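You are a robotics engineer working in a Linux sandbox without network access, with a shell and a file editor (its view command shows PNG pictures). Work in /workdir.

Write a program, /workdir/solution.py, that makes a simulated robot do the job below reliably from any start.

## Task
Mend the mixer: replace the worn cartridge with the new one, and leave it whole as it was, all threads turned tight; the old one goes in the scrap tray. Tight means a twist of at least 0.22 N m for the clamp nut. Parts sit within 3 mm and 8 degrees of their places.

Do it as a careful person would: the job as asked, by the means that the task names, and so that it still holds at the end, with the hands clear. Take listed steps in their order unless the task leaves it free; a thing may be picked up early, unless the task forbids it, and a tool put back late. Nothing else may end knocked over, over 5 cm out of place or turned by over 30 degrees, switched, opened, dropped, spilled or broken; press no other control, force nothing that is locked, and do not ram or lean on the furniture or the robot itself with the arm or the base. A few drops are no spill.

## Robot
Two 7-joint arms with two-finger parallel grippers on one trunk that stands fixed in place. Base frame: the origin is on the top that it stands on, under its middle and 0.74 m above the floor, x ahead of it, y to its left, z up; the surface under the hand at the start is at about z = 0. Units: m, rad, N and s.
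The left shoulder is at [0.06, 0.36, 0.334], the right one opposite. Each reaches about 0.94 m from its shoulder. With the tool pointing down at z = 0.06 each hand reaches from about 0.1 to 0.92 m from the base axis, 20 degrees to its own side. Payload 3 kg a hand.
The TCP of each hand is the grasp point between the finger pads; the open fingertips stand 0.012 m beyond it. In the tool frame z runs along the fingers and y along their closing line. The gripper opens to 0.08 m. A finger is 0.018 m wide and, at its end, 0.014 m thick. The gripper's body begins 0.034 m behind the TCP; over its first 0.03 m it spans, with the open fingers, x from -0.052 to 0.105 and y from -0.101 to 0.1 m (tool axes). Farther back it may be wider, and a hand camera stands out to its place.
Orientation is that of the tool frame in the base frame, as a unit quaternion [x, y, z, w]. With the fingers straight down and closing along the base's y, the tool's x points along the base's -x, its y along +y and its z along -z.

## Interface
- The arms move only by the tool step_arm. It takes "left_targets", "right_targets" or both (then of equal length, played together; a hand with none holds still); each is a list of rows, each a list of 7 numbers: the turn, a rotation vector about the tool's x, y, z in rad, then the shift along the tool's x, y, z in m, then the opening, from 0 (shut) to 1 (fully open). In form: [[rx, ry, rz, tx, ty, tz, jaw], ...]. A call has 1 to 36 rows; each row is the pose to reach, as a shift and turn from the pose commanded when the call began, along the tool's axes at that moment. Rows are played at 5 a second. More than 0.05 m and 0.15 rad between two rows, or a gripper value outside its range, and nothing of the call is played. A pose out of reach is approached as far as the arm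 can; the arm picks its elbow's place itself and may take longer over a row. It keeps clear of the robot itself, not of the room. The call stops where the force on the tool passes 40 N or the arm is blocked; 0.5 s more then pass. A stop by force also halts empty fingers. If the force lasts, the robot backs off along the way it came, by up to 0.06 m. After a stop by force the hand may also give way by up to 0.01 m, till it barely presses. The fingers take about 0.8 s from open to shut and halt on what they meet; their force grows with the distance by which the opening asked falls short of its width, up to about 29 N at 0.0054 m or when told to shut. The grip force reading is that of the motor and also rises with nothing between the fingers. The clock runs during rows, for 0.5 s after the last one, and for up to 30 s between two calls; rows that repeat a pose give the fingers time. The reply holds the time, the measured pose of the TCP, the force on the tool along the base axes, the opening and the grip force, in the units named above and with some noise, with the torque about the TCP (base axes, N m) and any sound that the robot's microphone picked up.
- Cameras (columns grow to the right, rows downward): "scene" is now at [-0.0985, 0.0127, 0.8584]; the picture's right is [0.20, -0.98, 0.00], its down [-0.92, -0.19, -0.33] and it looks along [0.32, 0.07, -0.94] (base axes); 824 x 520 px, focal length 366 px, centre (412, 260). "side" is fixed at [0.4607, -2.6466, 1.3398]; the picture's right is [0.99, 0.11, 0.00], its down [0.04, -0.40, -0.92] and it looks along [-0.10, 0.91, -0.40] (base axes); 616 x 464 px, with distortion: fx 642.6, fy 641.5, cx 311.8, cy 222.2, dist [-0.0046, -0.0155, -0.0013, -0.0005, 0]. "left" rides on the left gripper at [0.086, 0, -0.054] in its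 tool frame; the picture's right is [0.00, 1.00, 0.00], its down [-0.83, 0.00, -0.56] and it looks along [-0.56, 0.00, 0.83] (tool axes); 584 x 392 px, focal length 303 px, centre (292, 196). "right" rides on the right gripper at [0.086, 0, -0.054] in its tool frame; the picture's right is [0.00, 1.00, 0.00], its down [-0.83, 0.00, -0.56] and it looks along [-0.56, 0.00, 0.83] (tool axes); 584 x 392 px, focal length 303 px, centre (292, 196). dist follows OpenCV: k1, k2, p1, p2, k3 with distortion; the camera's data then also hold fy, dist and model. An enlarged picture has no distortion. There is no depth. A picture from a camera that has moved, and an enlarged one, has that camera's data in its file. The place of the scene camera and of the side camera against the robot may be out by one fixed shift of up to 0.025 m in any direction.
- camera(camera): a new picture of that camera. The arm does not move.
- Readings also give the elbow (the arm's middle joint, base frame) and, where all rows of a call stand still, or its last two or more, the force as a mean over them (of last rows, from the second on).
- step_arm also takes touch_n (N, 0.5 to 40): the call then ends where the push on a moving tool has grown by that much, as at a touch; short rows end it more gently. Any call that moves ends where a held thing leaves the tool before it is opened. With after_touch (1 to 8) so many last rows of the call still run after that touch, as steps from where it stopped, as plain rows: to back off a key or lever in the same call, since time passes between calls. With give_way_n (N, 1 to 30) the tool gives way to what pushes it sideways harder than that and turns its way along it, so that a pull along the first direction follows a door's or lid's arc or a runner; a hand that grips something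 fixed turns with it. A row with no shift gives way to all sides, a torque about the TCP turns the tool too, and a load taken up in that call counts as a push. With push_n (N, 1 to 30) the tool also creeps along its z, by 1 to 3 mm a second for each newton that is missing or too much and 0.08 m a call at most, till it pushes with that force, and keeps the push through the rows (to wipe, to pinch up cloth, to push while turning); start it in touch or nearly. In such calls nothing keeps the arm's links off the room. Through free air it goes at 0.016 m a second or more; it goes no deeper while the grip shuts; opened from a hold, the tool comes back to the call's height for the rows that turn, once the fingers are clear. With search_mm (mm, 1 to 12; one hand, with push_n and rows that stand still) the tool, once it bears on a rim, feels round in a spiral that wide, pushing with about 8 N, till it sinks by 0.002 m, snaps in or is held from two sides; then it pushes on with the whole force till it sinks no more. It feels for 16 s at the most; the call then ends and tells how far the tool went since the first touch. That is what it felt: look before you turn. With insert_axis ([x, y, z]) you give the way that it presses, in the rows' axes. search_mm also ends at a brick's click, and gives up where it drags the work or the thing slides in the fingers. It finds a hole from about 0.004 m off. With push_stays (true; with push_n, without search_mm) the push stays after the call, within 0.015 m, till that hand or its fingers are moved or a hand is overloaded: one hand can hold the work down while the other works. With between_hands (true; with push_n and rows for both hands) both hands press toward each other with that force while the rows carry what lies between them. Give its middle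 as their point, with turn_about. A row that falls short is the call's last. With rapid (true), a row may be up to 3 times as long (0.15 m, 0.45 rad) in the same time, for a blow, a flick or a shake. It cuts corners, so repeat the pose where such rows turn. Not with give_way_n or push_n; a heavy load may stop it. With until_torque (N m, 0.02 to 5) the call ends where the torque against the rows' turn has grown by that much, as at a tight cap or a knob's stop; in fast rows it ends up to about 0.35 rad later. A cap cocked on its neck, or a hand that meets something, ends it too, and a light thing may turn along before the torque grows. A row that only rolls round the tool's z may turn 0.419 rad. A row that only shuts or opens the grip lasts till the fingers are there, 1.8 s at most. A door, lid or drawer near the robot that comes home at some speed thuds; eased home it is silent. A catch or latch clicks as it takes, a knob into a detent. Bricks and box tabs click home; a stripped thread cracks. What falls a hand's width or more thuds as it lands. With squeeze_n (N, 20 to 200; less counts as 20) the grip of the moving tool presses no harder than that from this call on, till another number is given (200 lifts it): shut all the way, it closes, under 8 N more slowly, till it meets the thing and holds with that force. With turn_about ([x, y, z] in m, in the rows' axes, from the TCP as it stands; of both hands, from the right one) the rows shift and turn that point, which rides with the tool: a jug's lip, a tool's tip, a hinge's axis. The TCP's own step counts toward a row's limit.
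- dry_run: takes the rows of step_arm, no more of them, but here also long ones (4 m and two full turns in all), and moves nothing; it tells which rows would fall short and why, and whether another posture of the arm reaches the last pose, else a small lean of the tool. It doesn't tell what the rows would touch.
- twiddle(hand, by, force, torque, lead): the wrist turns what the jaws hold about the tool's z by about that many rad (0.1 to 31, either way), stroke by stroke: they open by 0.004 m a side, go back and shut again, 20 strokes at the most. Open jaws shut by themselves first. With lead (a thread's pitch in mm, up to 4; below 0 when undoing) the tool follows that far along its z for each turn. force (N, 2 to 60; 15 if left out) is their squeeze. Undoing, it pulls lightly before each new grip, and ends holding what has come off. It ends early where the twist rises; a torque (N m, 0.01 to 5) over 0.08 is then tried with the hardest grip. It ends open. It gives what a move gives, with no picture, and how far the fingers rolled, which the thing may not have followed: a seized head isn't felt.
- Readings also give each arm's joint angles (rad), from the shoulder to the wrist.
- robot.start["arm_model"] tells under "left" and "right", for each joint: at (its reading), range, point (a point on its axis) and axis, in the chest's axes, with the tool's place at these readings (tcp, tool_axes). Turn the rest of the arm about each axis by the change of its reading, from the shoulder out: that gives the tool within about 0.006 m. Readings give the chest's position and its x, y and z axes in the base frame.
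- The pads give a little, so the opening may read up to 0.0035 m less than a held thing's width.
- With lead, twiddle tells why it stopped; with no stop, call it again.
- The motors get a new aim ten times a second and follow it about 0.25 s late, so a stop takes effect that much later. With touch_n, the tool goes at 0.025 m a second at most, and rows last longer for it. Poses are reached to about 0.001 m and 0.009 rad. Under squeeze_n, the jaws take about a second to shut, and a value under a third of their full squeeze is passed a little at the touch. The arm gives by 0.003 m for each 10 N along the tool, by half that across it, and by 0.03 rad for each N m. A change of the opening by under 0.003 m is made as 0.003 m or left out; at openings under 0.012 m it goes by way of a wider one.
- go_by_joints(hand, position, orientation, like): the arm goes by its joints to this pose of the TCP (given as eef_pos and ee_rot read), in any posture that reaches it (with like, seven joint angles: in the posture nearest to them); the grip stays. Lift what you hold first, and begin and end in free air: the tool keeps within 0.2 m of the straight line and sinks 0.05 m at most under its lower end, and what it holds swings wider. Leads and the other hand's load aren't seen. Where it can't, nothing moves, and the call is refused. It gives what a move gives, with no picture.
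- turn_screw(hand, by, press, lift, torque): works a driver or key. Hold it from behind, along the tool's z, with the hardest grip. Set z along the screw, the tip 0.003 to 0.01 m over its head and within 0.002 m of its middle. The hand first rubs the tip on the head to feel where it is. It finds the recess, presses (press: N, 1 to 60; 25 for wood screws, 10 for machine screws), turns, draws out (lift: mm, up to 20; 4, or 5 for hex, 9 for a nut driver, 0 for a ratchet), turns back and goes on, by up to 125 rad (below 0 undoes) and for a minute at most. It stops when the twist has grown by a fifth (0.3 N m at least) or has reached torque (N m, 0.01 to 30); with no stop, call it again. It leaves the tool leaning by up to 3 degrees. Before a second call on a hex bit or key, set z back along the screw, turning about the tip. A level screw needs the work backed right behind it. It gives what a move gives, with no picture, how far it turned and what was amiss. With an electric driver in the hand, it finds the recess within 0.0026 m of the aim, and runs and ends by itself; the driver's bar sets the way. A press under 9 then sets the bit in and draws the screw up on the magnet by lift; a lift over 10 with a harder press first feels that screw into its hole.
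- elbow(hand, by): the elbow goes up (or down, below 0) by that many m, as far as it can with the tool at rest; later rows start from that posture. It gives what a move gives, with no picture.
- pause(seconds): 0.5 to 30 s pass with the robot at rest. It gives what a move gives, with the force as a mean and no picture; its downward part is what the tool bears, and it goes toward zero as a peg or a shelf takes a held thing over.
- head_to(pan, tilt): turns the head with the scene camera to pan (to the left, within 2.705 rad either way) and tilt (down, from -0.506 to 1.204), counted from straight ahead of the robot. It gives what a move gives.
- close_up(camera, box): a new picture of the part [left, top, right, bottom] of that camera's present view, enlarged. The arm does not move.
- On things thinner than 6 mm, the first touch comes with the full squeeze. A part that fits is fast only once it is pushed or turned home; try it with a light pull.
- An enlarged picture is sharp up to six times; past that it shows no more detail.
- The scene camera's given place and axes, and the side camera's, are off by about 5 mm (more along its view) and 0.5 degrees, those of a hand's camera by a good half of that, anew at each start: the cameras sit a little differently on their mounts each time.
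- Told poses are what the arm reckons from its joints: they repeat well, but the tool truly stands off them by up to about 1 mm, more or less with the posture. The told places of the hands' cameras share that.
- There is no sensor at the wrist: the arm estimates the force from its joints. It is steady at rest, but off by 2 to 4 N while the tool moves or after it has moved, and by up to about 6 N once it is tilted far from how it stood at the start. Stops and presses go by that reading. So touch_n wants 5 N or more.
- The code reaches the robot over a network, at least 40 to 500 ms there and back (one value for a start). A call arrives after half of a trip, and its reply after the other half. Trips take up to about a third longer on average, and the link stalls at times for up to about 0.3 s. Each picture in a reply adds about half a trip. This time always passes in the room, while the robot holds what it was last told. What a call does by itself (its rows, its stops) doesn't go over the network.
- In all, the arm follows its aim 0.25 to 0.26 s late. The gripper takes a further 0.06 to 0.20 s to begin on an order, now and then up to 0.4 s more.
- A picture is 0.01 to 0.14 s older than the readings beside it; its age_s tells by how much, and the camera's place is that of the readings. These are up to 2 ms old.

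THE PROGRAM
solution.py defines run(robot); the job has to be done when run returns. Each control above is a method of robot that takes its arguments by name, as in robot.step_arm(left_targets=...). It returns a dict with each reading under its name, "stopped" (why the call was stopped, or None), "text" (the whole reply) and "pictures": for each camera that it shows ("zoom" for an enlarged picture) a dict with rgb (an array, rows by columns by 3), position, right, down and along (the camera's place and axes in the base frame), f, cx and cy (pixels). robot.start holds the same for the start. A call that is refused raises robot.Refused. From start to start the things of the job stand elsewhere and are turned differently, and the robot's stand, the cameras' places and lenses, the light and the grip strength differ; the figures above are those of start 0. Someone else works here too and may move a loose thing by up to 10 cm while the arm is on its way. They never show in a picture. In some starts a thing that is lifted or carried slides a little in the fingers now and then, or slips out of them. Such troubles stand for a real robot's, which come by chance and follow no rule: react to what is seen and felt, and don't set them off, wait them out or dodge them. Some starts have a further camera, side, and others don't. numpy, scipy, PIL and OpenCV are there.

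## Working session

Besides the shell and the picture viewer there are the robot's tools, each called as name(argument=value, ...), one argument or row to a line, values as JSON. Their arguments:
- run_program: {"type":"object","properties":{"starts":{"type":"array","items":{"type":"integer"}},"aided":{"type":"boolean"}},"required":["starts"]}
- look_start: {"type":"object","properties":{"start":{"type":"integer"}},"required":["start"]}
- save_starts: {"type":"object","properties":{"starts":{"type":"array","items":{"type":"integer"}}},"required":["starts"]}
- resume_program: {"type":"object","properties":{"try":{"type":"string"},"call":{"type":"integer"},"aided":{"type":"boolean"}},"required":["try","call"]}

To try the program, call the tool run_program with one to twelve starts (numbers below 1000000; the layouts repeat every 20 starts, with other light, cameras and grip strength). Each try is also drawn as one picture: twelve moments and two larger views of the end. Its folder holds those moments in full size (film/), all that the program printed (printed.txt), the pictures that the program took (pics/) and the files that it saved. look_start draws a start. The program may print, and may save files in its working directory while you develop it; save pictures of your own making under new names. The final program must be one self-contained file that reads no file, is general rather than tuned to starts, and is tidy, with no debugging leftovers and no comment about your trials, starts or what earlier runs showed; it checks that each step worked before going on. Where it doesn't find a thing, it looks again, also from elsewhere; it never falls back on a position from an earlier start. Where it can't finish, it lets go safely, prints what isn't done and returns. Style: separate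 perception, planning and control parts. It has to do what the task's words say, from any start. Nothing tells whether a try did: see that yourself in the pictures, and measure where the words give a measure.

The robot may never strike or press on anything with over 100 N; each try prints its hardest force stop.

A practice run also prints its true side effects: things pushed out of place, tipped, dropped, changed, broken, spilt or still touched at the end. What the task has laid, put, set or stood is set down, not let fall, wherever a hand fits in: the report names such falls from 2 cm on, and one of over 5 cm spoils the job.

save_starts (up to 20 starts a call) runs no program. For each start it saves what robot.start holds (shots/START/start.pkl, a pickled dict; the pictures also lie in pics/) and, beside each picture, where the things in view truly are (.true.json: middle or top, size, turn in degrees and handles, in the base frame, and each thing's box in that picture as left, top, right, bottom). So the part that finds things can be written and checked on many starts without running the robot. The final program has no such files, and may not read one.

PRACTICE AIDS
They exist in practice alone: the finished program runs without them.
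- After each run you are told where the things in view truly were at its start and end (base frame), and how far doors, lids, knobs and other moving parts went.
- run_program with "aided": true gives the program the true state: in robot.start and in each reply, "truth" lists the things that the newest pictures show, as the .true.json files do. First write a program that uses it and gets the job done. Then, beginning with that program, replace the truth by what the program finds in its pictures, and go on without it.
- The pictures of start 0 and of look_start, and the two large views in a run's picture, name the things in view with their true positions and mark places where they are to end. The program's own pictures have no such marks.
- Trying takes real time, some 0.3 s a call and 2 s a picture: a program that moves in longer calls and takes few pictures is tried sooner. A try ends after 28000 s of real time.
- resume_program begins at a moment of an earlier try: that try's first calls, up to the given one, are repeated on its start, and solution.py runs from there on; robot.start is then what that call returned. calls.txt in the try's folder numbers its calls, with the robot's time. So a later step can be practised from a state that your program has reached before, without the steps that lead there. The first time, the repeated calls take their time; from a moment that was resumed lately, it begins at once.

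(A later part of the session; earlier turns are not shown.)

```bash
cd /workdir && cat src/10_head.py src/25_things.py src/38_find.py src/39_eyes.py
```

```text
"""Replace the worn cartridge of a basin mixer with the new one.

The mixer is taken apart from the top (lever, cover sleeve, clamp nut, pressure
ring), the worn cartridge goes into the scrap tray, and the mixer is built up
again round the new cartridge in the order of its leaflet.

Lengths are in metres and angles in radians, in the robot's base frame.
"""
import heapq
import re
from contextlib import suppress
from dataclasses import dataclass, field, replace
from functools import cached_property, lru_cache, partial
from itertools import islice

import cv2
import numpy as np
from scipy import ndimage
from scipy.optimize import least_squares
from scipy.spatial import ConvexHull
from scipy.spatial.transform import Rotation


class Trouble(Exception):
    """A step did not work."""


class Stopped(Trouble):
    """An arm met something, or fell short of where it was to go."""


class Unreachable(Trouble):
    """No arm has a way to any of the poses that would do."""


class Slipped(Trouble):
    """The part has left the fingers."""


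# What a step is tried again after: its own troubles, and pictures that a fit can make nothing of
SETBACKS = (Trouble, ValueError, IndexError, cv2.error)
@dataclass(frozen=True)
class Part:
    """A part of the mixer. Heights count from its foot; its x points along its handle or tab."""
    title: str
    shape: Shape
    seat: float            # height of its foot in the whole mixer
    entry: float           # height of its foot where it meets what it is fitted over
    grip: float            # where the TCP holds it along its axis, with the palm clear of the stem
    waists: tuple          # and where from other directions
    width: float           # how wide it is there
    leeway: float = 0.009  # how far it may slide down the pads and still be fitted
    topple: float = 0.7    # the tilt from which it surely drops back on its foot
    keyed: bool = False    # its x must point along the spout

    @property
    def radius(self):
        return self.shape.profile[:, 0].max()

    @property
    def height(self):
        return self.shape.high[2]

    def lowest(self, pose):
        return pose.outer(self.shape.points)[:, 2].min()


def cartridge(side, shoulder, stem):
    return Shape([(0, 0), (0.016, 0), (0.0175, 0.0016), (0.0175, 0.0319), (0.012, 0.0319),
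                  (0.012, 0.0523), (0.0108, 0.054), (0, 0.054)], [STEM, TAB],
                 tints=((0.031, side), (0.032, shoulder), (0.0545, "grey"), (1.0, stem)), spacing=0.0015)


STEM = Block((-0.0045, -0.0045, 0.054), (0.0045, 0.0045, 0.0705))
TAB = Block((0.0165, -0.0026, 0.0265), (0.0207, 0.0026, 0.0315))
HANDLE = Block((0.018, -0.0093, 0.0205), (0.0825, 0.0093, 0.0262), lean=-0.133)
PARTS = {
    "lever": Part("lever", Shape(
        [(0, 0), (0.0234, 0), (0.0234, 0.0232), (0.0198, 0.027), (0, 0.027)], [HANDLE],
        [(0.008, side * 0.005, 0.0271, 0.0024) for side in (1, -1)]),
        0.123, 0.140, 0.016, (0.012, 0.006), 0.048, keyed=True),
    "sleeve": Part("cover sleeve", Shape(
        [(0.0254, 0), (0.027, 0), (0.027, 0.03), (0.025, 0.032), (0.014, 0.032), (0.014, 0.029),
         (0.0254, 0.029)]), 0.088, 0.116, 0.0195, (0.016, 0.008), 0.054, leeway=0.003),
    "nut": Part("clamp nut", Shape(
        [(0.0213, 0), (0.0238, 0), (0.0238, 0.0218), (0.013, 0.022), (0.013, 0.019),
         (0.0213, 0.019)], tints=((1.0, "brass"),)), 0.092, 0.111, 0.0145, (0.011, 0.005), 0.048),
    "ring": Part("pressure ring", Shape(
        [(0.0129, 0), (0.0185, 0), (0.0185, 0.01), (0.0129, 0.01)], tints=((1.0, "black"),),
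        spacing=0.0015), 0.100, 0.123, 0.0145, (0.005, 0.008), 0.037),
    "old": Part("worn cartridge", cartridge("furred", "brass", "brass"),
                0.068, 0.100, 0.049, (0.046, 0.05), 0.024, topple=0.3),
    "new": Part("new cartridge", cartridge("blue", "blue", "grey"),
                0.068, 0.100, 0.049, (0.046, 0.05), 0.024, topple=0.3, keyed=True),
}

STEM_ALONE, TAB_ALONE = (Shape(blocks=[block], spacing=0.0008) for block in (STEM, TAB))
STACK = ("ring", "nut", "sleeve", "lever")   # what sits over the cartridge, lowest first

PLATE_TOP, TRAY_FLOOR, TRAY_RIM = 0.010, 0.004, 0.028
SCREWS = [(x, y, 0.0112, 0.0045) for x in (-0.038, 0.05) for y in (-0.058, 0.058)]
PLATE_FACE = Block((-0.0502, -0.0702, 0.0085), (0.0625, 0.0702, 0.0085))
SPOUT = Block((0.02, -0.0154, 0.0546), (0.0972, 0.0154, 0.0652), lean=-0.149)
PLATE = Shape(blocks=[PLATE_FACE], marks=SCREWS, tints=((1.0, "pale"),), spacing=0.003)
BODY = Shape([(0, 0.01), (0.0267, 0.01), (0.0267, 0.088), (0.0208, 0.088), (0.0208, 0.1),
              (0.0178, 0.1), (0.0178, 0.068), (0, 0.068)], [SPOUT],
             tints=((0.0885, "chrome"), (1.0, "brass")))
WHOLE_MIXER = Shape(
    [(0, 0.01), (0.0267, 0.01), (0.027, 0.118), (0.0235, 0.12), (0.0235, 0.1468), (0.0198, 0.15),
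     (0, 0.15)],
    [PLATE_FACE, SPOUT, Block((0.018, -0.0098, 0.144), (0.0825, 0.0098, 0.1492), lean=-0.133)],
    SCREWS, tints=((0.009, "pale"), (1.0, "chrome")), spacing=0.004)
TRAY = Shape(blocks=[Block((-0.055, -0.05, 0), (0.055, 0.05, TRAY_FLOOR))]
             + [Block((x, -0.05, 0), (x + 0.003, 0.05, TRAY_RIM)) for x in (-0.055, 0.052)]
             + [Block((-0.055, y, 0), (0.055, y + 0.003, TRAY_RIM)) for y in (-0.05, 0.047)],
             tints=((1.0, "red"),), spacing=0.006)
LEAFLET = Shape(blocks=[Block((-0.08, -0.21, 0.133), (0.22, 0.21, 0.134), lean=-1.083)],
                tints=((1.0, "pale"),), spacing=0.012)

# What stands in the hands' way, where that is more than what the pictures show of it
PLATE_BULK = Shape(blocks=[Block((-0.051, -0.071, 0), (0.063, 0.071, PLATE_TOP))], spacing=0.05)
LEAFLET_BULK = Shape(blocks=[Block((-0.058, -0.22, 0.089), (0.247, 0.22, 0.15), lean=-1.083),
                             Block((0.14, -0.22, 0), (0.2, 0.22, 0.24)),
                             Block((0, -0.22, 0), (0.2, 0.22, 0.01))], spacing=0.05)
WALL = Shape(blocks=[Block((0, -1.5, 0), (0.5, 1.5, 1.5))], spacing=0.5)
STRANGER = Shape([(0, 0), (0.035, 0), (0.035, 0.072), (0, 0.072)], spacing=0.02)
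MAST = Shape([(0, 0), (0.05, 0), (0.05, 0.9), (0, 0.9)], spacing=0.02)
ARM_COLUMN = Shape([(0, 0), (0.095, 0), (0.095, 0.22), (0.13, 0.22), (0.13, 0.45), (0, 0.45)],
                   [Block((-0.16, -0.095, 0), (0, 0.095, 0.06))], spacing=0.02)
SHOULDERS = {"left": np.array([0.06, 0.36, 0.0]), "right": np.array([0.06, -0.36, 0.0])}
TRUNK = [(MAST, Pose.level([0, 0, 0]))] + [(ARM_COLUMN, Pose.level(at)) for at in SHOULDERS.values()]


# The hand, in the tool frame
HAND_CAMERA = np.array([0.086, 0.0, -0.054])
HAND = Shape(blocks=[Block((-0.022, -0.104, -0.06), (0.022, 0.104, -0.034)),
                     Block((-0.032, -0.104, -0.12), (0.032, 0.104, -0.06)),
                     Block((0.02, -0.015, -0.075), (0.106, 0.015, -0.034)),
                     Block((-0.055, -0.03, -0.11), (-0.03, 0.03, -0.045))], spacing=0.013)
WRIST = Shape(blocks=[Block((-0.05, -0.06, -0.27), (0.05, 0.06, -0.12))], spacing=0.03)

# The forearm, from the wrist's hinge: x toward the elbow, y along the hinge
HINGE_BACK, HINGE_OFFSET = 0.207, 0.088
FOREARM = Shape(blocks=[Block((-0.065, -0.14, -0.065), (0.12, 0.14, 0.065)),
                        Block((0.12, -0.11, -0.075), (0.3, 0.11, 0.075))], spacing=0.018)


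@lru_cache(maxsize=64)
def fingers(opening):
    """The two fingers in the tool frame."""
    gap, blocks = opening / 2, []
    for inner, outer, half, top, tip in ((0.0, 0.015, 0.0095, -0.012, 0.012),
                                         (0.005, 0.028, 0.011, -0.034, -0.012)):
        blocks += [Block((-half, gap + inner, top), (half, gap + outer, tip)),
                   Block((-half, -gap - outer, top), (half, -gap - inner, tip))]
    return Shape(blocks=blocks, spacing=0.006)


@dataclass
class World:
    """What is known about the bench."""
    mixer: Pose = None                             # on its axis at bench level, x along the spout
    tray: Pose = None
    leaflet: Pose = None                           # middle of its foot edge, x pointing into it
    wall: Pose = None                              # on the far edge of the bench, x pointing into it
    fitted: list = field(default_factory=list)     # parts on their seats, lowest first
    loose: dict = field(default_factory=dict)      # the poses of the other parts, where known
    strangers: list = field(default_factory=list)  # places found taken by something not yet named
    bench: np.ndarray = None                       # map of where parts can lie
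    bare: np.ndarray = None                        # map of the distance from what is not bare bench

    @property
    def summit(self):
        """The height of the mixer as it stands."""
        return max([BODY.high[2]] + [PARTS[name].seat + PARTS[name].height for name in self.fitted])

    @property
    def solids(self):
        """The (shape, pose) pairs of the large things, within which no part can lie."""
        return TRUNK + [thing for thing in ((LEAFLET_BULK, self.leaflet), (WALL, self.wall))
                        if thing[1] is not None]

    def seat(self, name):
        return self.mixer.shifted(PARTS[name].seat * UP)

    def things(self, fixtures, but):
        poses = {**{name: self.seat(name) for name in self.fitted}, **self.loose}
        things = {**{name: (PARTS[name].shape, pose) for name, pose in poses.items()}, **fixtures}
        return [thing for name, thing in things.items() if name not in but and thing[1] is not None]

    def sights(self, *but):
        """The (shape, pose) pairs that show in pictures."""
        fixtures = {"plate": (PLATE, self.mixer), "body": (BODY, self.mixer),
                    "tray": (TRAY, self.tray), "leaflet": (LEAFLET, self.leaflet)}
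        return self.things(fixtures, but)

    def obstacles(self, *but):
        """The (shape, pose) pairs that a hand has to keep clear of."""
        fixtures = {"plate": (PLATE_BULK, self.mixer), "body": (BODY, self.mixer),
                    "tray": (TRAY, self.tray)}
        return (self.things(fixtures, but) + self.solids
                + [(STRANGER, Pose.level(place)) for place in self.strangers])

    def is_aloft(self, point):
        """Whether a point of a part is up on the mixer, be it on the lever's handle."""
        return point[2] > 0.06 and np.linalg.norm((point - self.mixer.origin)[:2]) < 0.05

    def floor(self, point):
        """The height of what lies under this point."""
        for shape, pose, height in ((PLATE_BULK, self.mixer, PLATE_TOP), (TRAY, self.tray, TRAY_FLOOR)):
            if pose is not None:
                local = pose.inner(point)[:2]
                if (local > shape.low[:2]).all() and (local < shape.high[:2]).all():
                    return height
        return 0.0
# How far a thing's shift and turn may be from a guess: standing level, and lying anyhow
LEVEL = np.array([0.004, 0.004, 0.0004, 0.005, 0.005, 0.15])
ANYHOW = np.array([0.004, 0.004, 0.004, 0.2, 0.2, 0.2])
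CLUES = {"lever": "grey", "sleeve": "grey", "nut": "brass", "ring": "black", "old": "brass",
         "new": "blue"}


def headings(count, span=2 * np.pi):
    return np.arange(count) * span / count


def best_of(sightings, least):
    """The pose of the first sighting, if it has this merit."""
    return sightings[0].pose if sightings and sightings[0].merit >= least else None


def find_mixer(view):
    """The whole mixer anywhere on the bench. Its height is left free, for a camera that is off."""
    guesses = [Pose.level([x, y, 0], heading) for x in (0.15, 0.3, 0.45)
               for y in (-0.3, -0.15, 0.0, 0.15, 0.3) for heading in headings(24)]
    return best_of(search(view, WHOLE_MIXER, guesses, 0.08, LEVEL * [2, 2, 25, 1, 1, 1],
                          step=0.008, swing=0.13), 0.38)


def find_tray(view, others):
    guesses = [Pose.level(spot, heading) for heading in headings(12, np.pi)
               for spot in blobs(view, view.colours["red"], 0.015, 0.05, 2)]
    return best_of(search(view, TRAY, guesses, 0.04, LEVEL, others=others, step=0.005,
                          swing=0.13), 0.25)


def find_leaflet(view, others):
    """The leaflet that leans at the back of the bench and faces the robot."""
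    guesses = [Pose.level([x, y, 0], heading) for x in (0.35, 0.55) for y in (-0.2, 0.0, 0.2)
               for heading in np.linspace(-0.6, 0.6, 11)]
    return best_of(search(view, LEAFLET, guesses, 0.11, LEVEL * [2, 2, 10, 4, 4, 1], others=others,
                          step=0.014, swing=0.06), 0.4)


def attitudes(name):
    """The ways in which a part can come to rest, as (axes, count of headings that differ)."""
    upright, lying, inverted = (turn([0, angle, 0]) for angle in (0, np.pi / 2, np.pi))
    if name == "lever":
        return [(upright, 24), (turn([np.pi, 0, 0]) @ turn([0, 0.06, 0]), 24),
                (turn([0, 0.17, 0]) @ turn([np.pi / 2, 0, 0]), 24),
                (turn([0, 0.17, 0]) @ turn([-np.pi / 2, 0, 0]), 24)]
    if name in ("old", "new"):
        return [(upright, 3), (lying, 24)]
    if name == "ring":
        return [(upright, 1), (lying, 11)]
    return [(upright, 1), (inverted, 1), (lying, 24)]


def resting_poses(name, spot, floor):
    """The poses of a part that rests on this floor with its middle over the spot."""
    part = PARTS[name]
    for axes, count in attitudes(name):
        for heading in headings(count):
            pose = Pose(np.zeros(3), turn(heading * UP) @ axes)
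            middle = pose.outer(part.shape.middle)
            yield pose.shifted([spot[0] - middle[0], spot[1] - middle[1], floor - part.lowest(pose)])


def find_at(view, world, name, spot, others, reach=0.02):
    """Sightings of a part that rests near a spot in whatever way."""
    floors = {world.floor(spot + 0.02 * unit(angle)) for angle in headings(6)}
    guesses = [pose for floor in floors for pose in resting_poses(name, spot, floor)]
    return search(view, PARTS[name].shape, guesses, reach, LEVEL * [1, 1, 2, 6, 6, 1],
                  others=others, swing=0.13)


def tipped_levers(mixer):
    """Poses of a lever that has missed the stem and tipped toward its handle. Tipped far, it stands
    with that on the spout, and its hub may have rolled round the stem."""
    tip = HANDLE.pose.outer([HANDLE.half[0], 0, 0])
    for angle in headings(24):
        level = mixer.shifted(0.143 * UP).turned(angle * UP)
        yield from (level.turned(dip * level.axes[:, 1]) for dip in (0.2, 0.4, 0.6, 0.85, 1.1))
        for dip, roll in lattice((1.35, 1.5, 1.65), np.linspace(-1.05, 1.05, 15)):
            pose = level @ Pose(np.array([0.013, 0, 0]), turn([0, dip, 0]) @ turn(roll * UP))
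            if SPOUT.distance(mixer.inner(pose.outer(tip))) < 0.012:
                yield pose


def find_on_mixer(view, world, name, others):
    """Sightings of a part that is on its seat, or caught, perched or hanging above it."""
    part, plugs_in = PARTS[name], name not in STACK
    heights = np.arange(part.seat, max(part.entry, world.summit) + 0.003, 0.004)
    angles = headings(24 if name == "lever" else 3 if plugs_in else 1)
    guesses = [world.mixer.shifted(height * UP).turned(angle * UP)
               for height in heights for angle in angles]
    if name == "lever":
        guesses += tipped_levers(world.mixer)
    else:
        guesses += [guess.turned(tilt * unit(angle))
                    for guess in guesses[::len(angles)][-4 if plugs_in else 1:]
                    for tilt in (0.15, 0.35, 0.55, 0.75) for angle in headings(12)]
    return search(view, part.shape, guesses, 0.0075, ANYHOW * 0.5, others=others, step=0.0025,
                  swing=0.13)


def find_leaning(view, world, name, spot, others):
    """Sightings of a part near a spot that is propped up on something."""
    part, guesses = PARTS[name], []
    for resting in list(resting_poses(name, spot, 0.0))[::2 if name == "lever" else 1]:
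        for tilt in (0.3, 0.6) if name == "ring" else (0.35,):
            for angle in headings(8 if resting.tilt < 0.1 or resting.tilt > 3.1 else 4):
                pose = resting.turned(tilt * unit(resting.heading + angle),
                                      resting.outer(part.shape.middle))
                guesses.append(pose.shifted((world.floor(spot) / 2 - part.lowest(pose)) * UP))
    return search(view, part.shape, guesses, 0.016, ANYHOW, others=others, step=0.004, swing=0.13)


def find_anywhere(view, world, name, others):
    """The best sighting of a part on the mixer, and at each place on the bench that has its colour
    and is not accounted for."""
    backdrops = (TRAY,) if CLUES[name] == "grey" else (TRAY, PLATE)
    known = [thing for thing in others + world.solids if thing[0] not in backdrops]
    unknown = top_map(view, ~cover(view, known), 0.015)
    spots = blobs(view, view.colours[CLUES[name]], 0.015, PARTS[name].radius, 6, world.bench * unknown)
    found = [find_at(view, world, name, spot, others, 0.04 if name == "lever" else 0.025)
             for spot in spots] + [find_on_mixer(view, world, name, others)]
    return sorted((sightings[0] for sightings in found), key=lambda sighting: -sighting.merit)


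def turn_to_tab(views, poses, others):
    """The turn of the new cartridge's poses in these views that brings x to its tab, and by how
    many edge points that quarter leads. The square stem tells the heading but for quarter turns."""
    def evidence(detail, angle):
        turned = [pose.turned(angle * pose.axes[:, 2]) for pose in poses]
        found = [edge_support(view, detail, pose, [*others, (PARTS["new"].shape, pose)])
                 for view, pose in zip(views, turned)]
        return sum((support - 0.25) * count for support, count in found)

    angles = max(headings(30, np.pi / 2), key=partial(evidence, STEM_ALONE)) + headings(4)
    scores = np.array([max(evidence(TAB_ALONE, angle + slack) for slack in (-0.05, 0.0, 0.05))
                       for angle in angles])
    return angles[scores.argmax()], np.diff(np.sort(scores))[-1]
# =============================================================================
# Perception: the cameras, and what they tell about the bench
# =============================================================================

SURE, LIKELY, MAYBE = 0.37, 0.3, 0.23   # merits of a sighting
NOWHERE = Pose.level([0, 0, 0])


class Camera:
    """One camera. carrier: gives the present pose of what it is mounted on."""

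    def __init__(self, robot, name, carrier=lambda: NOWHERE):
        self.robot, self.name, self.carrier = robot, name, carrier
        self.lens = View(robot.start["pictures"][name])
        self.place = carrier().inverse() @ self.lens.told
        self.mount = None

    def view(self, point=None, size=0.0):
        """A new picture, enlarged to show about this much round a point."""
        whole = self.lens.size
        half, middle = whole / 2, whole / 2
        if point is not None:
            across, down, depth = (self.carrier() @ self.place).inner(point)
            scale = self.lens.focal / max(depth, 0.02)
            half = half * np.clip(scale * size / whole[1], 1 / 6, 1)
            middle = np.clip(self.lens.centre + scale * np.array([across, down]), half, whole - half)
        box = [int(round(edge)) for edge in (*(middle - half), *(middle + half))]
        return View(self.robot.close_up(camera=self.name, box=box)["pictures"]["zoom"], self.mount)


def fit_mount(views, world, mixer_doubt):
    """How a hand camera sits on its mount and where the mixer stands, from views of the mixer
    that go by the camera's told pose; and how well the worst of the views bears that out."""
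    def mount_of(numbers):
        return Pose(numbers[:3], turn(numbers[3:6]))

    def mixer_of(numbers):
        return world.mixer.turned(numbers[8] * UP).shifted([*numbers[6:8], 0.0])

    def seeming(index, height, numbers):
        told, wobble = views[index].told, numbers[9:].reshape(-1, 3)[index]
        return (told @ mount_of(numbers).inverse() @ told.inverse()
                @ mixer_of(numbers).shifted(height * UP + wobble))

    def misses(numbers):
        pixels = [view.project(seeming(index, 0.0, numbers).outer(corners))
                  - view.project(plates[index].outer(corners)) for index, view in enumerate(views)]
        return np.r_[numbers / doubt, np.ravel(pixels) / 4]

    doubt = np.r_[[0.003, 0.003, 0.005], [0.006] * 3, mixer_doubt, [0.0004] * 3 * len(views)]
    screens, corners = world.sights("plate", "leaflet"), np.array(SCREWS)[:, :3]
    plates = [search(view, PLATE, [world.mixer], 0.02, LEVEL * [1, 1, 10, 1, 1, 0.2],
                     others=screens)[0].pose for view in views]
    numbers = least_squares(misses, 0 * doubt, x_scale=doubt).x
    sightings = [(view, PLATE, partial(seeming, index, 0.0)) for index, view in enumerate(views)]
    numbers = fit_edges(sightings, doubt, (6, 4, 3), screens, numbers)
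    top = PARTS[world.fitted[-1]] if world.fitted else None
    shape, height = (top.shape, top.seat) if top else (BODY, 0.0)
    sightings += [(view, shape, partial(seeming, index, height)) for index, view in enumerate(views)]
    numbers = fit_edges(sightings, doubt, (5, 3, 2, 1.5),
                        [thing for thing in screens if thing[0] is not shape], numbers)
    support = min(edge_support(view, PLATE, seeming(index, 0.0, numbers), screens)[0]
                  for index, view in enumerate(views))
    return mount_of(numbers), mixer_of(numbers), support


def bench_top(view):
    """A map of the large patches of bench top that show in a view."""
    blue = ndimage.binary_opening(top_map(view, view.colours["bench"]) > 0.5, iterations=2)
    patches, _ = ndimage.label(blue)
    sizes = np.bincount(patches.ravel())
    return np.isin(patches, 1 + np.flatnonzero(sizes[1:] > 0.1 * sizes[1:].max()))


def find_wall(view):
    """The wall is taken to begin where the bench ends."""
    depths = [MAP_X[strip].max() for strip in bench_top(view).T if strip.any()]
    return Pose.level([np.percentile(depths, 70), 0, 0])


def bench_maps(view, world):
    """Where on the bench a part can lie, and how far each place is from anything but bare bench."""
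    blue = bench_top(view)
    hull = cv2.convexHull(cv2.findNonZero(blue.astype(np.uint8)))
    bench = cv2.fillConvexPoly(np.zeros(blue.shape, np.uint8), hull, 1).astype(bool)
    behind_known = top_map(view, cover(view, world.sights("leaflet"), 4)) > 0.1
    free = distance_from(world.solids, lattice(MAP_X, MAP_Y, [0.005])).reshape(bench.shape) > 0
    return (ndimage.binary_erosion(bench, iterations=5) & free,
            MAP_CELL * ndimage.distance_transform_edt(bench & (blue | behind_known)))


def is_bare(view, place, radius, screens):
    """Whether the bench is bare round a place, as far as it shows past these things."""
    points = place + lattice(*[np.arange(-radius, radius, 0.003)] * 2, [0.0])
    pixels = view.project(points[np.linalg.norm(points - place, axis=1) < radius])
    pixels = pixels[view.frames(pixels) & (sample(np.float32(cover(view, screens, 8)), pixels) < 0.1)]
    return len(pixels) < 20 or np.mean(sample(view.colours["bench"], pixels) < 0.3) < 0.1


def examine(views, world, name, spot, earlier=()):
    """The merit of the best sighting of a part near a spot, however it lies, and its pose in each
    view. The last view is searched, and all are used to measure it. earlier: poses to try too."""
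    shape, view, screens = PARTS[name].shape, views[-1], world.sights(name)
    if world.is_aloft(spot):
        searches = [partial(find_on_mixer, view, world, name, screens)]
    else:
        searches = [partial(find_at, view, world, name, spot, screens),
                    partial(find_leaning, view, world, name, spot, screens)]
    best = None
    for find in searches:
        for rough in [*earlier, *(sighting.pose for sighting in find()[:3])]:
            for doubt, bonus in ((LEVEL, 1.1), (ANYHOW, 1.0)) if len(views) > 1 else ((LEVEL, 1.1),):
                poses = reconcile(views, shape, rough, doubt, screens)
                merit = bonus * np.mean([rate(each, shape, pose, screens).merit
                                         for each, pose in zip(views, poses)])
                if best is None or merit > best[0]:
                    best = merit, poses
        if best[0] > 1.25 * SURE:
            break
    return best


def find_again(view, name, pose, screens):
    """A part's pose if it still lies about as it did, else None. Where it shows right at the
    expected place, a weaker sighting will do."""
    found = search(view, PARTS[name].shape, [pose], 0.012, LEVEL * [1, 1, 2, 2, 2, 1],
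                   others=screens, swing=0.13)
    unmoved = np.linalg.norm(found[0].pose.origin - pose.origin) < 0.003
    return best_of(found, MAYBE if unmoved else SURE)


def find_in_hand(view, name, tool, held, screens):
    """A held part's pose in the tool frame, or None. Most likely it has at most slid down between
    the pads; any other shift, swing or twist has to show clearly."""
    shape, frame, expected = PARTS[name].shape, tool.axes[:, [2, 0, 1]], tool @ held
    fall = tool.axes[:, 1] * tool.axes[2, 1] - UP
    best = slide(view, shape, expected, fall, 0.018, [0.002, 0.0002, 0.0003, 0.006, 0.002, 0.002],
                 frame, screens)
    turned = [expected.turned(angle * tool.axes[:, 1], tool.origin)
              for angle in np.linspace(-0.6, 0.6, 13)]
    if PARTS[name].keyed:
        turned += [expected.turned(angle * expected.axes[:, 2]) for angle in np.linspace(-0.3, 0.3, 12)]
    for guesses in ([expected], turned):
        free = search(view, shape, guesses, 0.016, [0.004, 0.002, 0.0004, 0.08, 0.006, 0.04], frame,
                      screens, 0.002)[0]
        best = free if free.merit > best.merit + 0.1 else best
        if best.merit >= SURE:
            break
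    pose = best_of([best], LIKELY)
    return None if pose is None else tool.inverse() @ pose


def measure_on_mixer(view, name, seat, screens):
    """A sighting of a part on the mixer's axis, give or take its play, at whatever height it has
    got to."""
    return max((slide(view, PARTS[name].shape, seat.shifted(0.012 * UP + play), UP, 0.016,
                      [0.0003, 0.0003, 0.002, 0.015, 0.015, 0.07], others=screens)
                for play in (0 * UP, *0.0009 * unit(headings(6)))),
               key=lambda sighting: sighting.merit)
```

```bash
cd /workdir && cat src/50_control.py src/60_hands.py
```

```text
# =============================================================================
# Control: one arm's moves, grips and touches
# =============================================================================

class Arm:
    """One arm. Rows are counted from where the tool is measured to be, so that each call takes
    out what the last one left over."""
    ROWS_A_CALL = 22

    def __init__(self, robot, side):
        self.robot, self.side = robot, side
        self.sounds = ""
        self.read(robot.start)
        self.jaw = min(1.0, self.opening / FULL_OPENING)

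    def read(self, reply):
        def reading(name):
            return reply[f"{self.side}_{name}"]

        self.tool = Pose(np.array(reading("eef_pos"), float),
                         Rotation.from_quat(reading("ee_rot")).as_matrix())
        self.opening, self.joints = reading("opening"), reading("joint angles")
        self.sounds += "".join(line for line in reply["text"].splitlines() if line.startswith("heard"))

    @property
    def stance(self):
        stance = stance_of(self.side, self.tool)
        stance[3] = self.joints[6] + wrap(stance[3] - self.joints[6])
        return stance

    @property
    def is_numb(self):
        """With its upper arm near upright, as it is for near work, and turned about itself, an arm
        tells forces poorly and chatters on whatever is fixed."""
        distance = stance_of(self.side, backed(self.tool, HINGE_BACK))[0]
        return abs(self.joints[2]) > np.interp(distance, (0.4, 0.6), (0.4, 1.0))

    @property
    def heard_it_latch(self):
        """Whether the last sound of a push fit was its snap, and not the pop with which it comes off."""
        return self.sounds.rfind("snap") > self.sounds.rfind("pop")

    def call(self, control, **arguments):
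        """Use one of the robot's controls. Gives why it stopped, or an empty text."""
        try:
            reply = getattr(self.robot, control)(**arguments)
        except self.robot.Refused as refusal:
            raise Stopped(f"the {self.side} arm refused a move: {refusal}") from refusal
        self.read(reply)
        stop = reply["stopped"] or ""
        if "left the tool" in stop:
            raise Slipped(f"a part slipped out of the {self.side} hand")
        if "out of reach" in reply["text"]:
            raise Stopped(f"the {self.side} arm fell short")
        return stop

    def rows(self, poses):
        """The rows for these poses, with turns that run on past half a turn."""
        rows, last = [], np.zeros(3)
        for pose in poses:
            step = self.tool.inverse() @ pose
            short = Rotation.from_matrix(step.axes).as_rotvec()
            long = short * (1 - 2 * np.pi / max(np.linalg.norm(short), 1e-9))
            last = short if np.linalg.norm(short - last) <= np.linalg.norm(long - last) else long
            rows.append([float(value) for value in (*last, *step.origin, self.jaw)])
        return {f"{self.side}_targets": rows}

    def can_follow(self, poses):
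        picks = np.unique(np.linspace(0, len(poses) - 1, 34).round().astype(int))
        try:
            return "fall short" not in self.robot.dry_run(**self.rows([poses[i] for i in picks]))["text"]
        except self.robot.Refused:
            return False

    def follow(self, poses, touch=None):
        """Go through these poses. With touch (N) the move ends at that push; tells whether it did."""
        options = {} if touch is None else {"touch_n": touch}
        for first in range(0, len(poses), self.ROWS_A_CALL):
            stop = self.call("step_arm", **self.rows(poses[first:first + self.ROWS_A_CALL]), **options)
            if "as much as was asked" in stop:
                return True
            if stop:
                raise Stopped(f"the {self.side} hand was stopped: {stop}")
        return False

    def travel(self, poses, opening=None):
        """Go through these poses and come to rest, opening an empty hand on the way."""
        if opening is not None:
            self.jaw = opening / FULL_OPENING
        self.follow(poses + poses[-1:] * 2)

    def line_to(self, goal, stride=0.025):
        way, swing = goal.origin - self.tool.origin, turn_between(self.tool.axes, goal.axes)
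        count = int(max(np.linalg.norm(way) / stride, np.linalg.norm(swing) / 0.1)) + 1
        return [self.tool.turned(share * swing).shifted(share * way)
                for share in np.arange(1, count + 1) / count]

    def move_to(self, goal, stride=0.025):
        self.travel(self.line_to(goal, stride))

    def feel_to(self, goal, force=7.0, stride=0.002):
        """Go slowly and straight toward a pose. Tells whether something stopped the tool."""
        return self.follow(self.line_to(goal, stride), force)

    def close_in(self, goal, steps=3):
        """Come to a pose along the tool, ending in short steps that each correct the last."""
        for left in range(steps, -1, -1):
            if self.feel_to(backed(goal, 0.003 * left), 14.0, 0.005):
                raise Trouble(f"the {self.side} hand met something on its way in")

    def set_opening(self, opening, wait=0):
        self.jaw = min(1.0, opening / FULL_OPENING)
        self.follow([self.tool] * (1 + wait))

    def press(self, force, **options):
        """Push along the tool with this force, standing still otherwise."""
        self.call("step_arm", **self.rows([self.tool] * 5), push_n=force, **options)

    def press_on(self, depth):
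        """Add to a push by aiming this much deeper."""
        self.follow([backed(self.tool, -depth)] * 4)

    def press_and_twist(self, force, swing):
        """Push along the tool while it turns about its axis, this far one way and then the other."""
        turns = [self.tool.turned(angle * self.tool.axes[:, 2])
                 for angle in swing * np.sin(np.linspace(0, 2 * np.pi, 21))]
        self.call("step_arm", **self.rows(turns), push_n=force)

    def twiddle(self, angle, pitch, torque):
        """Turn what is between the fingers along its thread (pitch in mm), with up to this torque.
        Gives the twist at which it stopped, or zero if it went all the way."""
        stop = self.call("twiddle", hand=self.side, by=angle, force=30, torque=torque,
                         lead=float(np.copysign(pitch, angle)))
        self.jaw = min(1.0, self.opening / FULL_OPENING)
        slipped = re.search(r"at about ([\d.]+) N m", stop)
        return torque if "torque asked for" in stop else float(slipped[1]) if slipped else 0.0

    def straighten(self):
        """Take the plainest posture on the spot, pointing down with the wrist untwisted."""
        distance, azimuth, height = self.stance[:3]
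        tool = tool_at(self.side, [np.clip(distance, 0.36, 0.5), azimuth, height, 0, 0, 0])
        self.call("go_by_joints", hand=self.side, position=[*map(float, tool.origin)],
                  orientation=[*map(float, Rotation.from_matrix(tool.axes).as_quat())],
                  like=[-HANDEDNESS[self.side] * float(azimuth), 0.0, 0.0, 2.5, 0.0, 0.9, 0.0])

    def pause(self, seconds):
        self.call("pause", seconds=seconds)
# =============================================================================
# Skills: looking, taking, carrying and setting down
# =============================================================================

FIRM_PULL = 35.0   # N, more than any push fit holds
SEARCHES = 3       # how often the whole bench is searched in vain for the sake of one step


class Worker:
    """The robot at the bench: its arms, its cameras and what it knows."""

    def __init__(self, robot):
        self.world = World()
        self.arms = {side: Arm(robot, side) for side in SHOULDERS}
        self.cameras = {side: Camera(robot, side, lambda arm=arm: arm.tool)
                        for side, arm in self.arms.items()}
        self.cameras["scene"] = Camera(robot, "scene")
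        self.arm = self.arms["right"]   # the one at work; the other rests
        self.load = self.held = None    # the part in its hand, and its pose in the tool frame
        self.leads = {}                 # where to begin looking for parts whose pose is not sure
        self.barred = []                # moves on the way to which an arm was stopped
        self.vain_searches = 0          # whole searches in this step that brought no sure sighting

    # --- getting about -------------------------------------------------------

    def go(self, moves, back=HOVER):
        """Bring a hand to the first of these moves that it can get to, stopping short by back."""
        failed = list(self.barred)
        for move in moves:
            if len(failed) > 40:
                break
            if not any(move.is_like(other) for other in failed):
                self.take_turn(move.side)
                try:
                    if self.arrive(move, back):
                        return move
                except Stopped:
                    self.barred.append(move)
                    raise
                failed.append(move)
        self.barred.clear()
        raise Unreachable("no hand gets there")

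    def arrive(self, move, back):
        """Travel there. An empty hand comes anew if its arm has got numb on the way."""
        arrived = self.travel(move, back)
        if arrived and self.arm.is_numb and not self.load:
            self.unwind(self.arm)
            return self.travel(move, back)
        return arrived

    def travel(self, move, back=0.0):
        arm, hover = self.arms[move.side], backed(move.tool, back)
        points = hand_cloud(move.opening)
        if self.load:
            points = np.vstack([points, self.held.outer(PARTS[self.load].shape.points[::3])])
        routes = ([arm.line_to(hover)] if close_to(arm.tool, hover, 0.02, 0.2) else
                  plan_routes(self.world.obstacles(), move.side, arm.stance, hover, points))
        work = [backed(move.tool, back / 2), move.tool]
        if move.shift is not None:
            work += [move.tool.shifted(share * move.shift) for share in (0.5, 1.0)]
        for route in routes:
            if arm.can_follow(route + work):
                arm.travel(route, None if self.load else move.opening)
                return True
        return False

    def rest(self, side):
        arm, move = self.arms[side], rest_move(side)
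        if not close_to(arm.tool, move.tool, 0.02, 0.2) and not self.travel(move):
            self.unwind(arm)
            if not self.travel(move):
                raise Trouble(f"the {side} hand does not get clear")

    def unwind(self, arm):
        """Lift a hand well over everything and straighten its arm."""
        arm.move_to(arm.tool.shifted(max(0.0, 0.33 - arm.tool.origin[2]) * UP))
        with suppress(Stopped):
            arm.straighten()

    def take_turn(self, side):
        """Let this arm work, with the other out of its way."""
        if self.arm.side != side:
            self.rest(self.arm.side)
            self.arm = self.arms[side]

    def look_from(self, sides, target, unlike=(), rise=HOVER + 0.01):
        now = {side: arm.tool for side, arm in self.arms.items()}
        return self.go(plan_looks(self.world, sides, target, now, unlike, rise), back=0.0)

    # --- looking -------------------------------------------------------------

    def view(self, point=None, size=0.0):
        return self.cameras[self.arm.side].view(point, size)

    def view_of(self, name, pose, margin=0.03):
        shape = PARTS[name].shape
        return self.view(pose.outer(shape.middle), np.max(shape.high - shape.low) + 2 * margin)

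    def screens(self, *but):
        """What may stand between the working hand's camera and a thing."""
        hand = [(fingers(round(self.arm.opening + 0.0005 * bool(self.load), 3)), self.arm.tool)]
        if self.load and self.load not in but:
            hand.append((PARTS[self.load].shape, self.arm.tool @ self.held))
        return self.world.sights(*but) + hand

    def calibrate(self, side):
        """Find how a hand's camera sits, from views of the mixer. The working hand's views also
        tell exactly where the mixer stands."""
        world, camera, tools, views = self.world, self.cameras[side], [], []
        leading = side == working_side(world)
        camera.mount = None
        for _ in range(3):
            target = world.mixer.shifted(0.05 * UP).origin
            tools.append(self.look_from([side], target, tools, rise=0.16).tool)
            views.append(self.view(target, 0.22))
            if leading and len(views) == 1:
                mixer = best_of(search(views[0], WHOLE_MIXER, [world.mixer], 0.04,
                                       LEVEL * [1, 1, 8, 1, 1, 1], step=0.004, swing=0.1), MAYBE)
                if mixer is None:
                    raise Trouble("the hand camera does not show the mixer")
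                world.mixer = Pose.level(mixer.origin * [1, 1, 0], mixer.heading)
        doubt = (0.005, 0.005, 0.03) if leading else (0.001, 0.001, 0.003)
        mount, mixer, support = fit_mount(views, world, doubt)
        if support < (0.55 if leading else SURE):
            raise Trouble(f"the {side} hand's views of the mixer do not agree")
        camera.mount = mount
        if leading:
            world.mixer = mixer

    def ready_camera(self, side):
        """Calibrate this hand's camera before its first use. Tells whether the hand had to move."""
        needed = self.cameras[side].mount is None
        if needed:
            self.calibrate(side)
        return needed

    def survey(self):
        """Look over the bench from the head with both arms at rest; find the tray again."""
        for side in self.arms:
            self.rest(side)
        world, scene = self.world, self.cameras["scene"]
        view = scene.view()
        world.leaflet = find_leaflet(view, world.sights("leaflet")) or world.leaflet
        world.tray = find_tray(view, world.sights("tray", "leaflet")) or world.tray
        world.bench, world.bare = bench_maps(view, world)
        return view

    def wide_views(self, lead):
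        """Views of the bench for as long as they are wanted: over the lead, from the head, and
        from all round the mixer."""
        middle = self.world.mixer.origin
        if lead is not None:
            self.look_with_any(lead * [1, 1, 0], rise=0.24)
            yield self.view()
        whole = self.survey()
        yield self.cameras["scene"].view(middle, 0.5)
        yield whole
        for angle in headings(6):
            with suppress(Trouble):
                self.look_with_any(middle + 0.16 * unit(angle), rise=0.24)
                yield self.view()

    def look_with_any(self, target, unlike=(), rise=HOVER + 0.01):
        """Bring a hand with a calibrated camera over a point."""
        while self.ready_camera(self.look_from(ranked_sides(self.world), target, unlike, rise).side):
            pass

    def inspect(self, name, spot):
        """Look at a spot closely, from as many sides as it takes. Gives the merit of the best
        sighting of the part there, and its pose."""
        world, tools, views, poses = self.world, [], [], []
        aloft = world.is_aloft(spot)
        target = spot * [1, 1, 0] + (world.summit if aloft else PARTS[name].shape.middle[2]) * UP
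        for count in range(1, 5):
            self.look_with_any(target, tools, HOVER + (0.03 if aloft else 0.015))
            tools.append(self.arm.tool)
            views.append(self.view(target, 0.17 if name == "lever" else 0.13))
            merit, poses = examine(views, world, name, target, poses[-1:])
            pose = replace(poses[-1], origin=np.mean([pose.origin for pose in poses], 0))
            if merit < MAYBE:
                break
            target, margin = pose.outer(PARTS[name].shape.middle), np.inf
            if name == "new" and pose.tilt < 0.6:
                angle, margin = turn_to_tab(views, poses, world.sights("leaflet", name))
                pose = pose.turned(angle * pose.axes[:, 2])
            plain = pose.tilt < 0.03 and not aloft and name != "new"
            if merit >= SURE and (plain or count > 1) and margin > 6:
                break
        return merit, pose

    def suspects(self, name, lead):
        """Spots where a part seems to be, from ever more views of the bench."""
        spots = []
        for view in self.wide_views(lead):
            for sighting in find_anywhere(view, self.world, name, self.screens(name))[:3]:
                spot = sighting.pose.outer(PARTS[name].shape.middle)
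                if sighting.merit >= MAYBE and all(np.linalg.norm(spot - old) > 0.015 for old in spots):
                    spots.append(spot)
                    yield spot

    def search_for(self, name, lead, best):
        """The first sure sighting of a part as (merit, pose); failing that the best, this one included."""
        for spot in self.suspects(name, lead):
            with suppress(Trouble):
                best = max(best, self.inspect(name, spot), key=lambda found: found[0])
            if best[0] >= SURE:
                return best
        self.vain_searches += 1
        return best

    def locate(self, name):
        """Make sure of where a loose part is, searching for it if need be. A weak sighting will
        only do when a whole search brings no better one."""
        world = self.world
        if name in world.loose and name not in self.leads:
            return
        lead, known = self.leads.get(name), world.loose.pop(name, None)
        if lead is not None:
            world.strangers.append(lead * [1, 1, 0])
        world.strangers.append(world.mixer.origin + (world.summit - 0.02) * UP)
        merit, pose = (0.0, None) if known is None else self.inspect(name, lead)
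        if merit < SURE and self.vain_searches < SEARCHES:
            merit, pose = self.search_for(name, lead, (merit, pose))
        if merit < MAYBE:
            raise Trouble(f"the {PARTS[name].title} is nowhere to be seen")
        world.strangers.clear()
        world.loose[name] = pose
        self.leads.pop(name, None)

    def doubt(self, name, place=None):
        """Note that a part has to be looked for, from this place on or from where it last was."""
        if place is None:
            place = self.world.loose[name].outer(PARTS[name].shape.middle)
        self.leads[name] = np.array(place, float)

    def is_holding(self):
        return self.load is not None and self.arm.opening > PARTS[self.load].width - 0.01

    def check_hold(self):
        """See how the part sits in the hand now."""
        name, arm = self.load, self.arm
        if not self.is_holding():
            raise Slipped(f"the {PARTS[name].title} is not in the hand")
        held = find_in_hand(self.view_of(name, arm.tool @ self.held, 0.018), name, arm.tool,
                            self.held, self.screens(name))
        self.held = self.held if held is None else held

    # --- taking and setting down ---------------------------------------------

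    def close_on(self, name):
        self.arm.set_opening(0.0)
        if abs(self.arm.opening - PARTS[name].width) > 0.005:
            raise Trouble(f"the fingers did not close on the {PARTS[name].title}")

    def grip(self, name, pose):
        self.close_on(name)
        self.note_held(name, pose)

    def note_held(self, name, pose):
        held = self.arm.tool.inverse() @ pose
        self.load = name
        self.held = held.shifted([0.0, -held.outer(PARTS[name].waists[0] * UP)[1], 0.0])
        self.world.loose.pop(name, None)

    def comes_free(self, force, way=UP):
        """Whether what is in the fingers follows them under a pull of no more than this."""
        return not self.arm.feel_to(self.arm.tool.shifted(0.014 * way), force, 0.001)

    def lift_clear(self, way=UP):
        """Draw the held part this way until it is free of the mixer or off the bench."""
        part, arm = PARTS[self.load], self.arm
        if not self.comes_free(FIRM_PULL, way):
            self.let_go()
            raise Trouble(f"the {part.title} does not come free")
        pose = arm.tool @ self.held
        clear = self.world.summit + 0.015 if self.world.is_aloft(pose.origin) else HOVER
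        rise = clear - part.lowest(pose)
        arm.move_to(arm.tool.shifted(max(rise, 0.001) * way), 0.012)
        self.check_hold()

    def draw_out(self, name):
        """Slide a part that no hand can take to where there is more room round it."""
        middle = self.world.loose[name].outer(PARTS[name].shape.middle)
        self.doubt(name)
        move = self.go(plan_drags(self.world, name))
        arm = self.arm
        arm.close_in(backed(move.tool, 0.006), steps=1)
        arm.feel_to(arm.tool.shifted(-0.014 * UP))
        self.doubt(name, middle + 0.8 * move.shift)
        arm.follow([pose.shifted(-0.002 * UP)   # the arm's give makes that a light pressure
                    for pose in arm.line_to(arm.tool.shifted(move.shift), 0.003)], touch=20.0)
        arm.move_to(backed(arm.tool, HOVER), 0.015)

    def make_room(self, name):
        """Draw a part that no hand can take into the open, or else take a neighbour away from it."""
        world, takers = self.world, [working_side(self.world)]
        with suppress(Unreachable):
            return self.draw_out(name)
        for other in neighbours(world, name):
            place = world.loose[other].origin * [1, 1, 0]
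            with suppress(Unreachable):
                self.try_to_take(other, takers)
            if self.load:
                world.strangers.append(place)
                return self.put_on_bench(takers)
        raise Trouble(f"no hand gets at the {PARTS[name].title}")

    def try_to_take(self, name, takers, to_fit=False):
        """Go to a loose part and lift it, if it is still where it was."""
        pose = self.world.loose[name]
        move = self.go(plan_grasps(self.world, name, takers, to_fit))
        if self.ready_camera(move.side):
            move = self.go([move])
        seen = find_again(self.view_of(name, pose), name, pose, self.screens(name))
        self.doubt(name)
        if seen is not None and close_to(seen, pose, 0.012, 0.25):
            try:
                self.arm.close_in(seen @ pose.inverse() @ move.tool)
                self.grip(name, seen)
            except Trouble:
                self.barred.append(move)
                for other in neighbours(self.world, name):
                    self.doubt(other)
                raise
            self.lift_clear(UP if self.world.is_aloft(seen.origin) else -move.tool.axes[:, 2])

    def pick_up(self, name, takers, to_fit=False):
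        for _ in range(7):
            self.locate(name)
            for other in neighbours(self.world, name):
                self.locate(other)
            try:
                self.try_to_take(name, takers, to_fit)
            except Unreachable:
                self.make_room(name)
            if self.load:
                return
        raise Trouble(f"there is no getting hold of the {PARTS[name].title}")

    def put_down(self, spots, is_ready):
        """Set the held part on one of the spots that spots() gives. is_ready(view, place) looks at
        the place from above, and notes what it sees."""
        name, arm = self.load, self.arm
        for count in range(6):
            lean = lean_of(self.held)
            move = self.go(plan_puts(self.world, arm.side, name, self.held, spots(), arm.tool))
            self.check_hold()
            swung = count < 2 and abs(wrap(lean_of(self.held) - lean)) > 0.12
            place = (move.tool @ self.held).outer(PARTS[name].shape.middle[2] * UP)
            if not swung and is_ready(self.view(), place * [1, 1, 0]):
                break
        else:
            raise Trouble(f"there is no free place for the {PARTS[name].title}")
        floor = self.world.floor(place)
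        tool = move.tool.shifted((floor - PARTS[name].lowest(move.tool @ self.held)) * UP)
        if arm.feel_to(backed(tool, 0.02), 12.0, 0.005):
            self.world.strangers.append(place * [1, 1, 0])
            raise Trouble(f"something is in the way of the {PARTS[name].title}")
        arm.feel_to(tool.shifted(-0.004 * UP))
        self.let_go()

    def let_go(self):
        """Open the fingers, a crack at first so that the part settles between them, and back off."""
        name, arm = self.load, self.arm
        pose = arm.tool @ self.held
        self.load = None
        self.world.loose[name] = pose
        self.doubt(name)
        if pose.tilt > 0.1:
            arm.set_opening(PARTS[name].width + 0.005, wait=4)
        arm.set_opening(finger_room(name)[0])
        arm.move_to(backed(arm.tool, HOVER), 0.015)

    def confirm(self, name):
        """See whether a part that was let go stands where it was left. For the new cartridge that
        is not enough, since it takes several views to tell where its tab is."""
        pose = self.world.loose[name]
        if pose.tilt < 0.1 and name != "new":
            upright = Pose.level([*pose.origin[:2], self.world.floor(pose.origin)], pose.heading)
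            seen = find_again(self.view_of(name, upright), name, upright, self.screens(name))
            if seen is not None:
                self.world.loose[name] = seen
                del self.leads[name]

    def put_on_bench(self, takers):
        """Set the held part down, as near upright as can be, for the first of these hands."""
        name, world = self.load, self.world

        def is_free(view, place):
            screens = self.screens("tray", "leaflet", *world.loose)
            if is_bare(view, place, PARTS[name].radius + 0.012, screens):
                return True
            world.strangers.append(place)
            return False

        self.put_down(partial(bench_spots, world, name, {self.arm.side, *takers[:1]}), is_free)
        self.confirm(name)

    def put_in_tray(self):
        name, world = self.load, self.world

        def has_stayed(view, _):
            tray = find_tray(view, self.screens("tray"))
            if tray is None:
                raise Trouble("the tray is not where it was")
            stayed = np.linalg.norm(tray.origin - world.tray.origin) < 0.008
            world.tray = tray
            return stayed

        self.put_down(partial(tray_spots, world), has_stayed)
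        self.confirm(name)

    def recover(self):
        """After a trouble, get the hand free: set down what it still holds, or note where that
        may have fallen."""
        arm = self.arm
        if self.load:
            arm.pause(1.5)
        if self.is_holding():
            self.lift_clear()
            return self.put_on_bench([working_side(self.world)])
        if self.load:
            self.doubt(self.load, arm.tool.origin)
            self.load = None
        arm.set_opening(max(arm.opening, 0.02) + 0.016 if arm.opening > 0.01 else 0.0)
        if arm.tool.origin[2] < 0.15:
            arm.move_to(backed(arm.tool, HOVER), 0.015)

    def give_up(self):
        """Set down whatever is still held, right where the hand is, and get the hand clear."""
        arm = self.arm
        with suppress(Trouble):
            if self.is_holding():
                arm.feel_to(arm.tool.shifted(-arm.tool.origin[2] * UP), stride=0.004)
                self.let_go()
        with suppress(Trouble):
            self.rest(arm.side)
```

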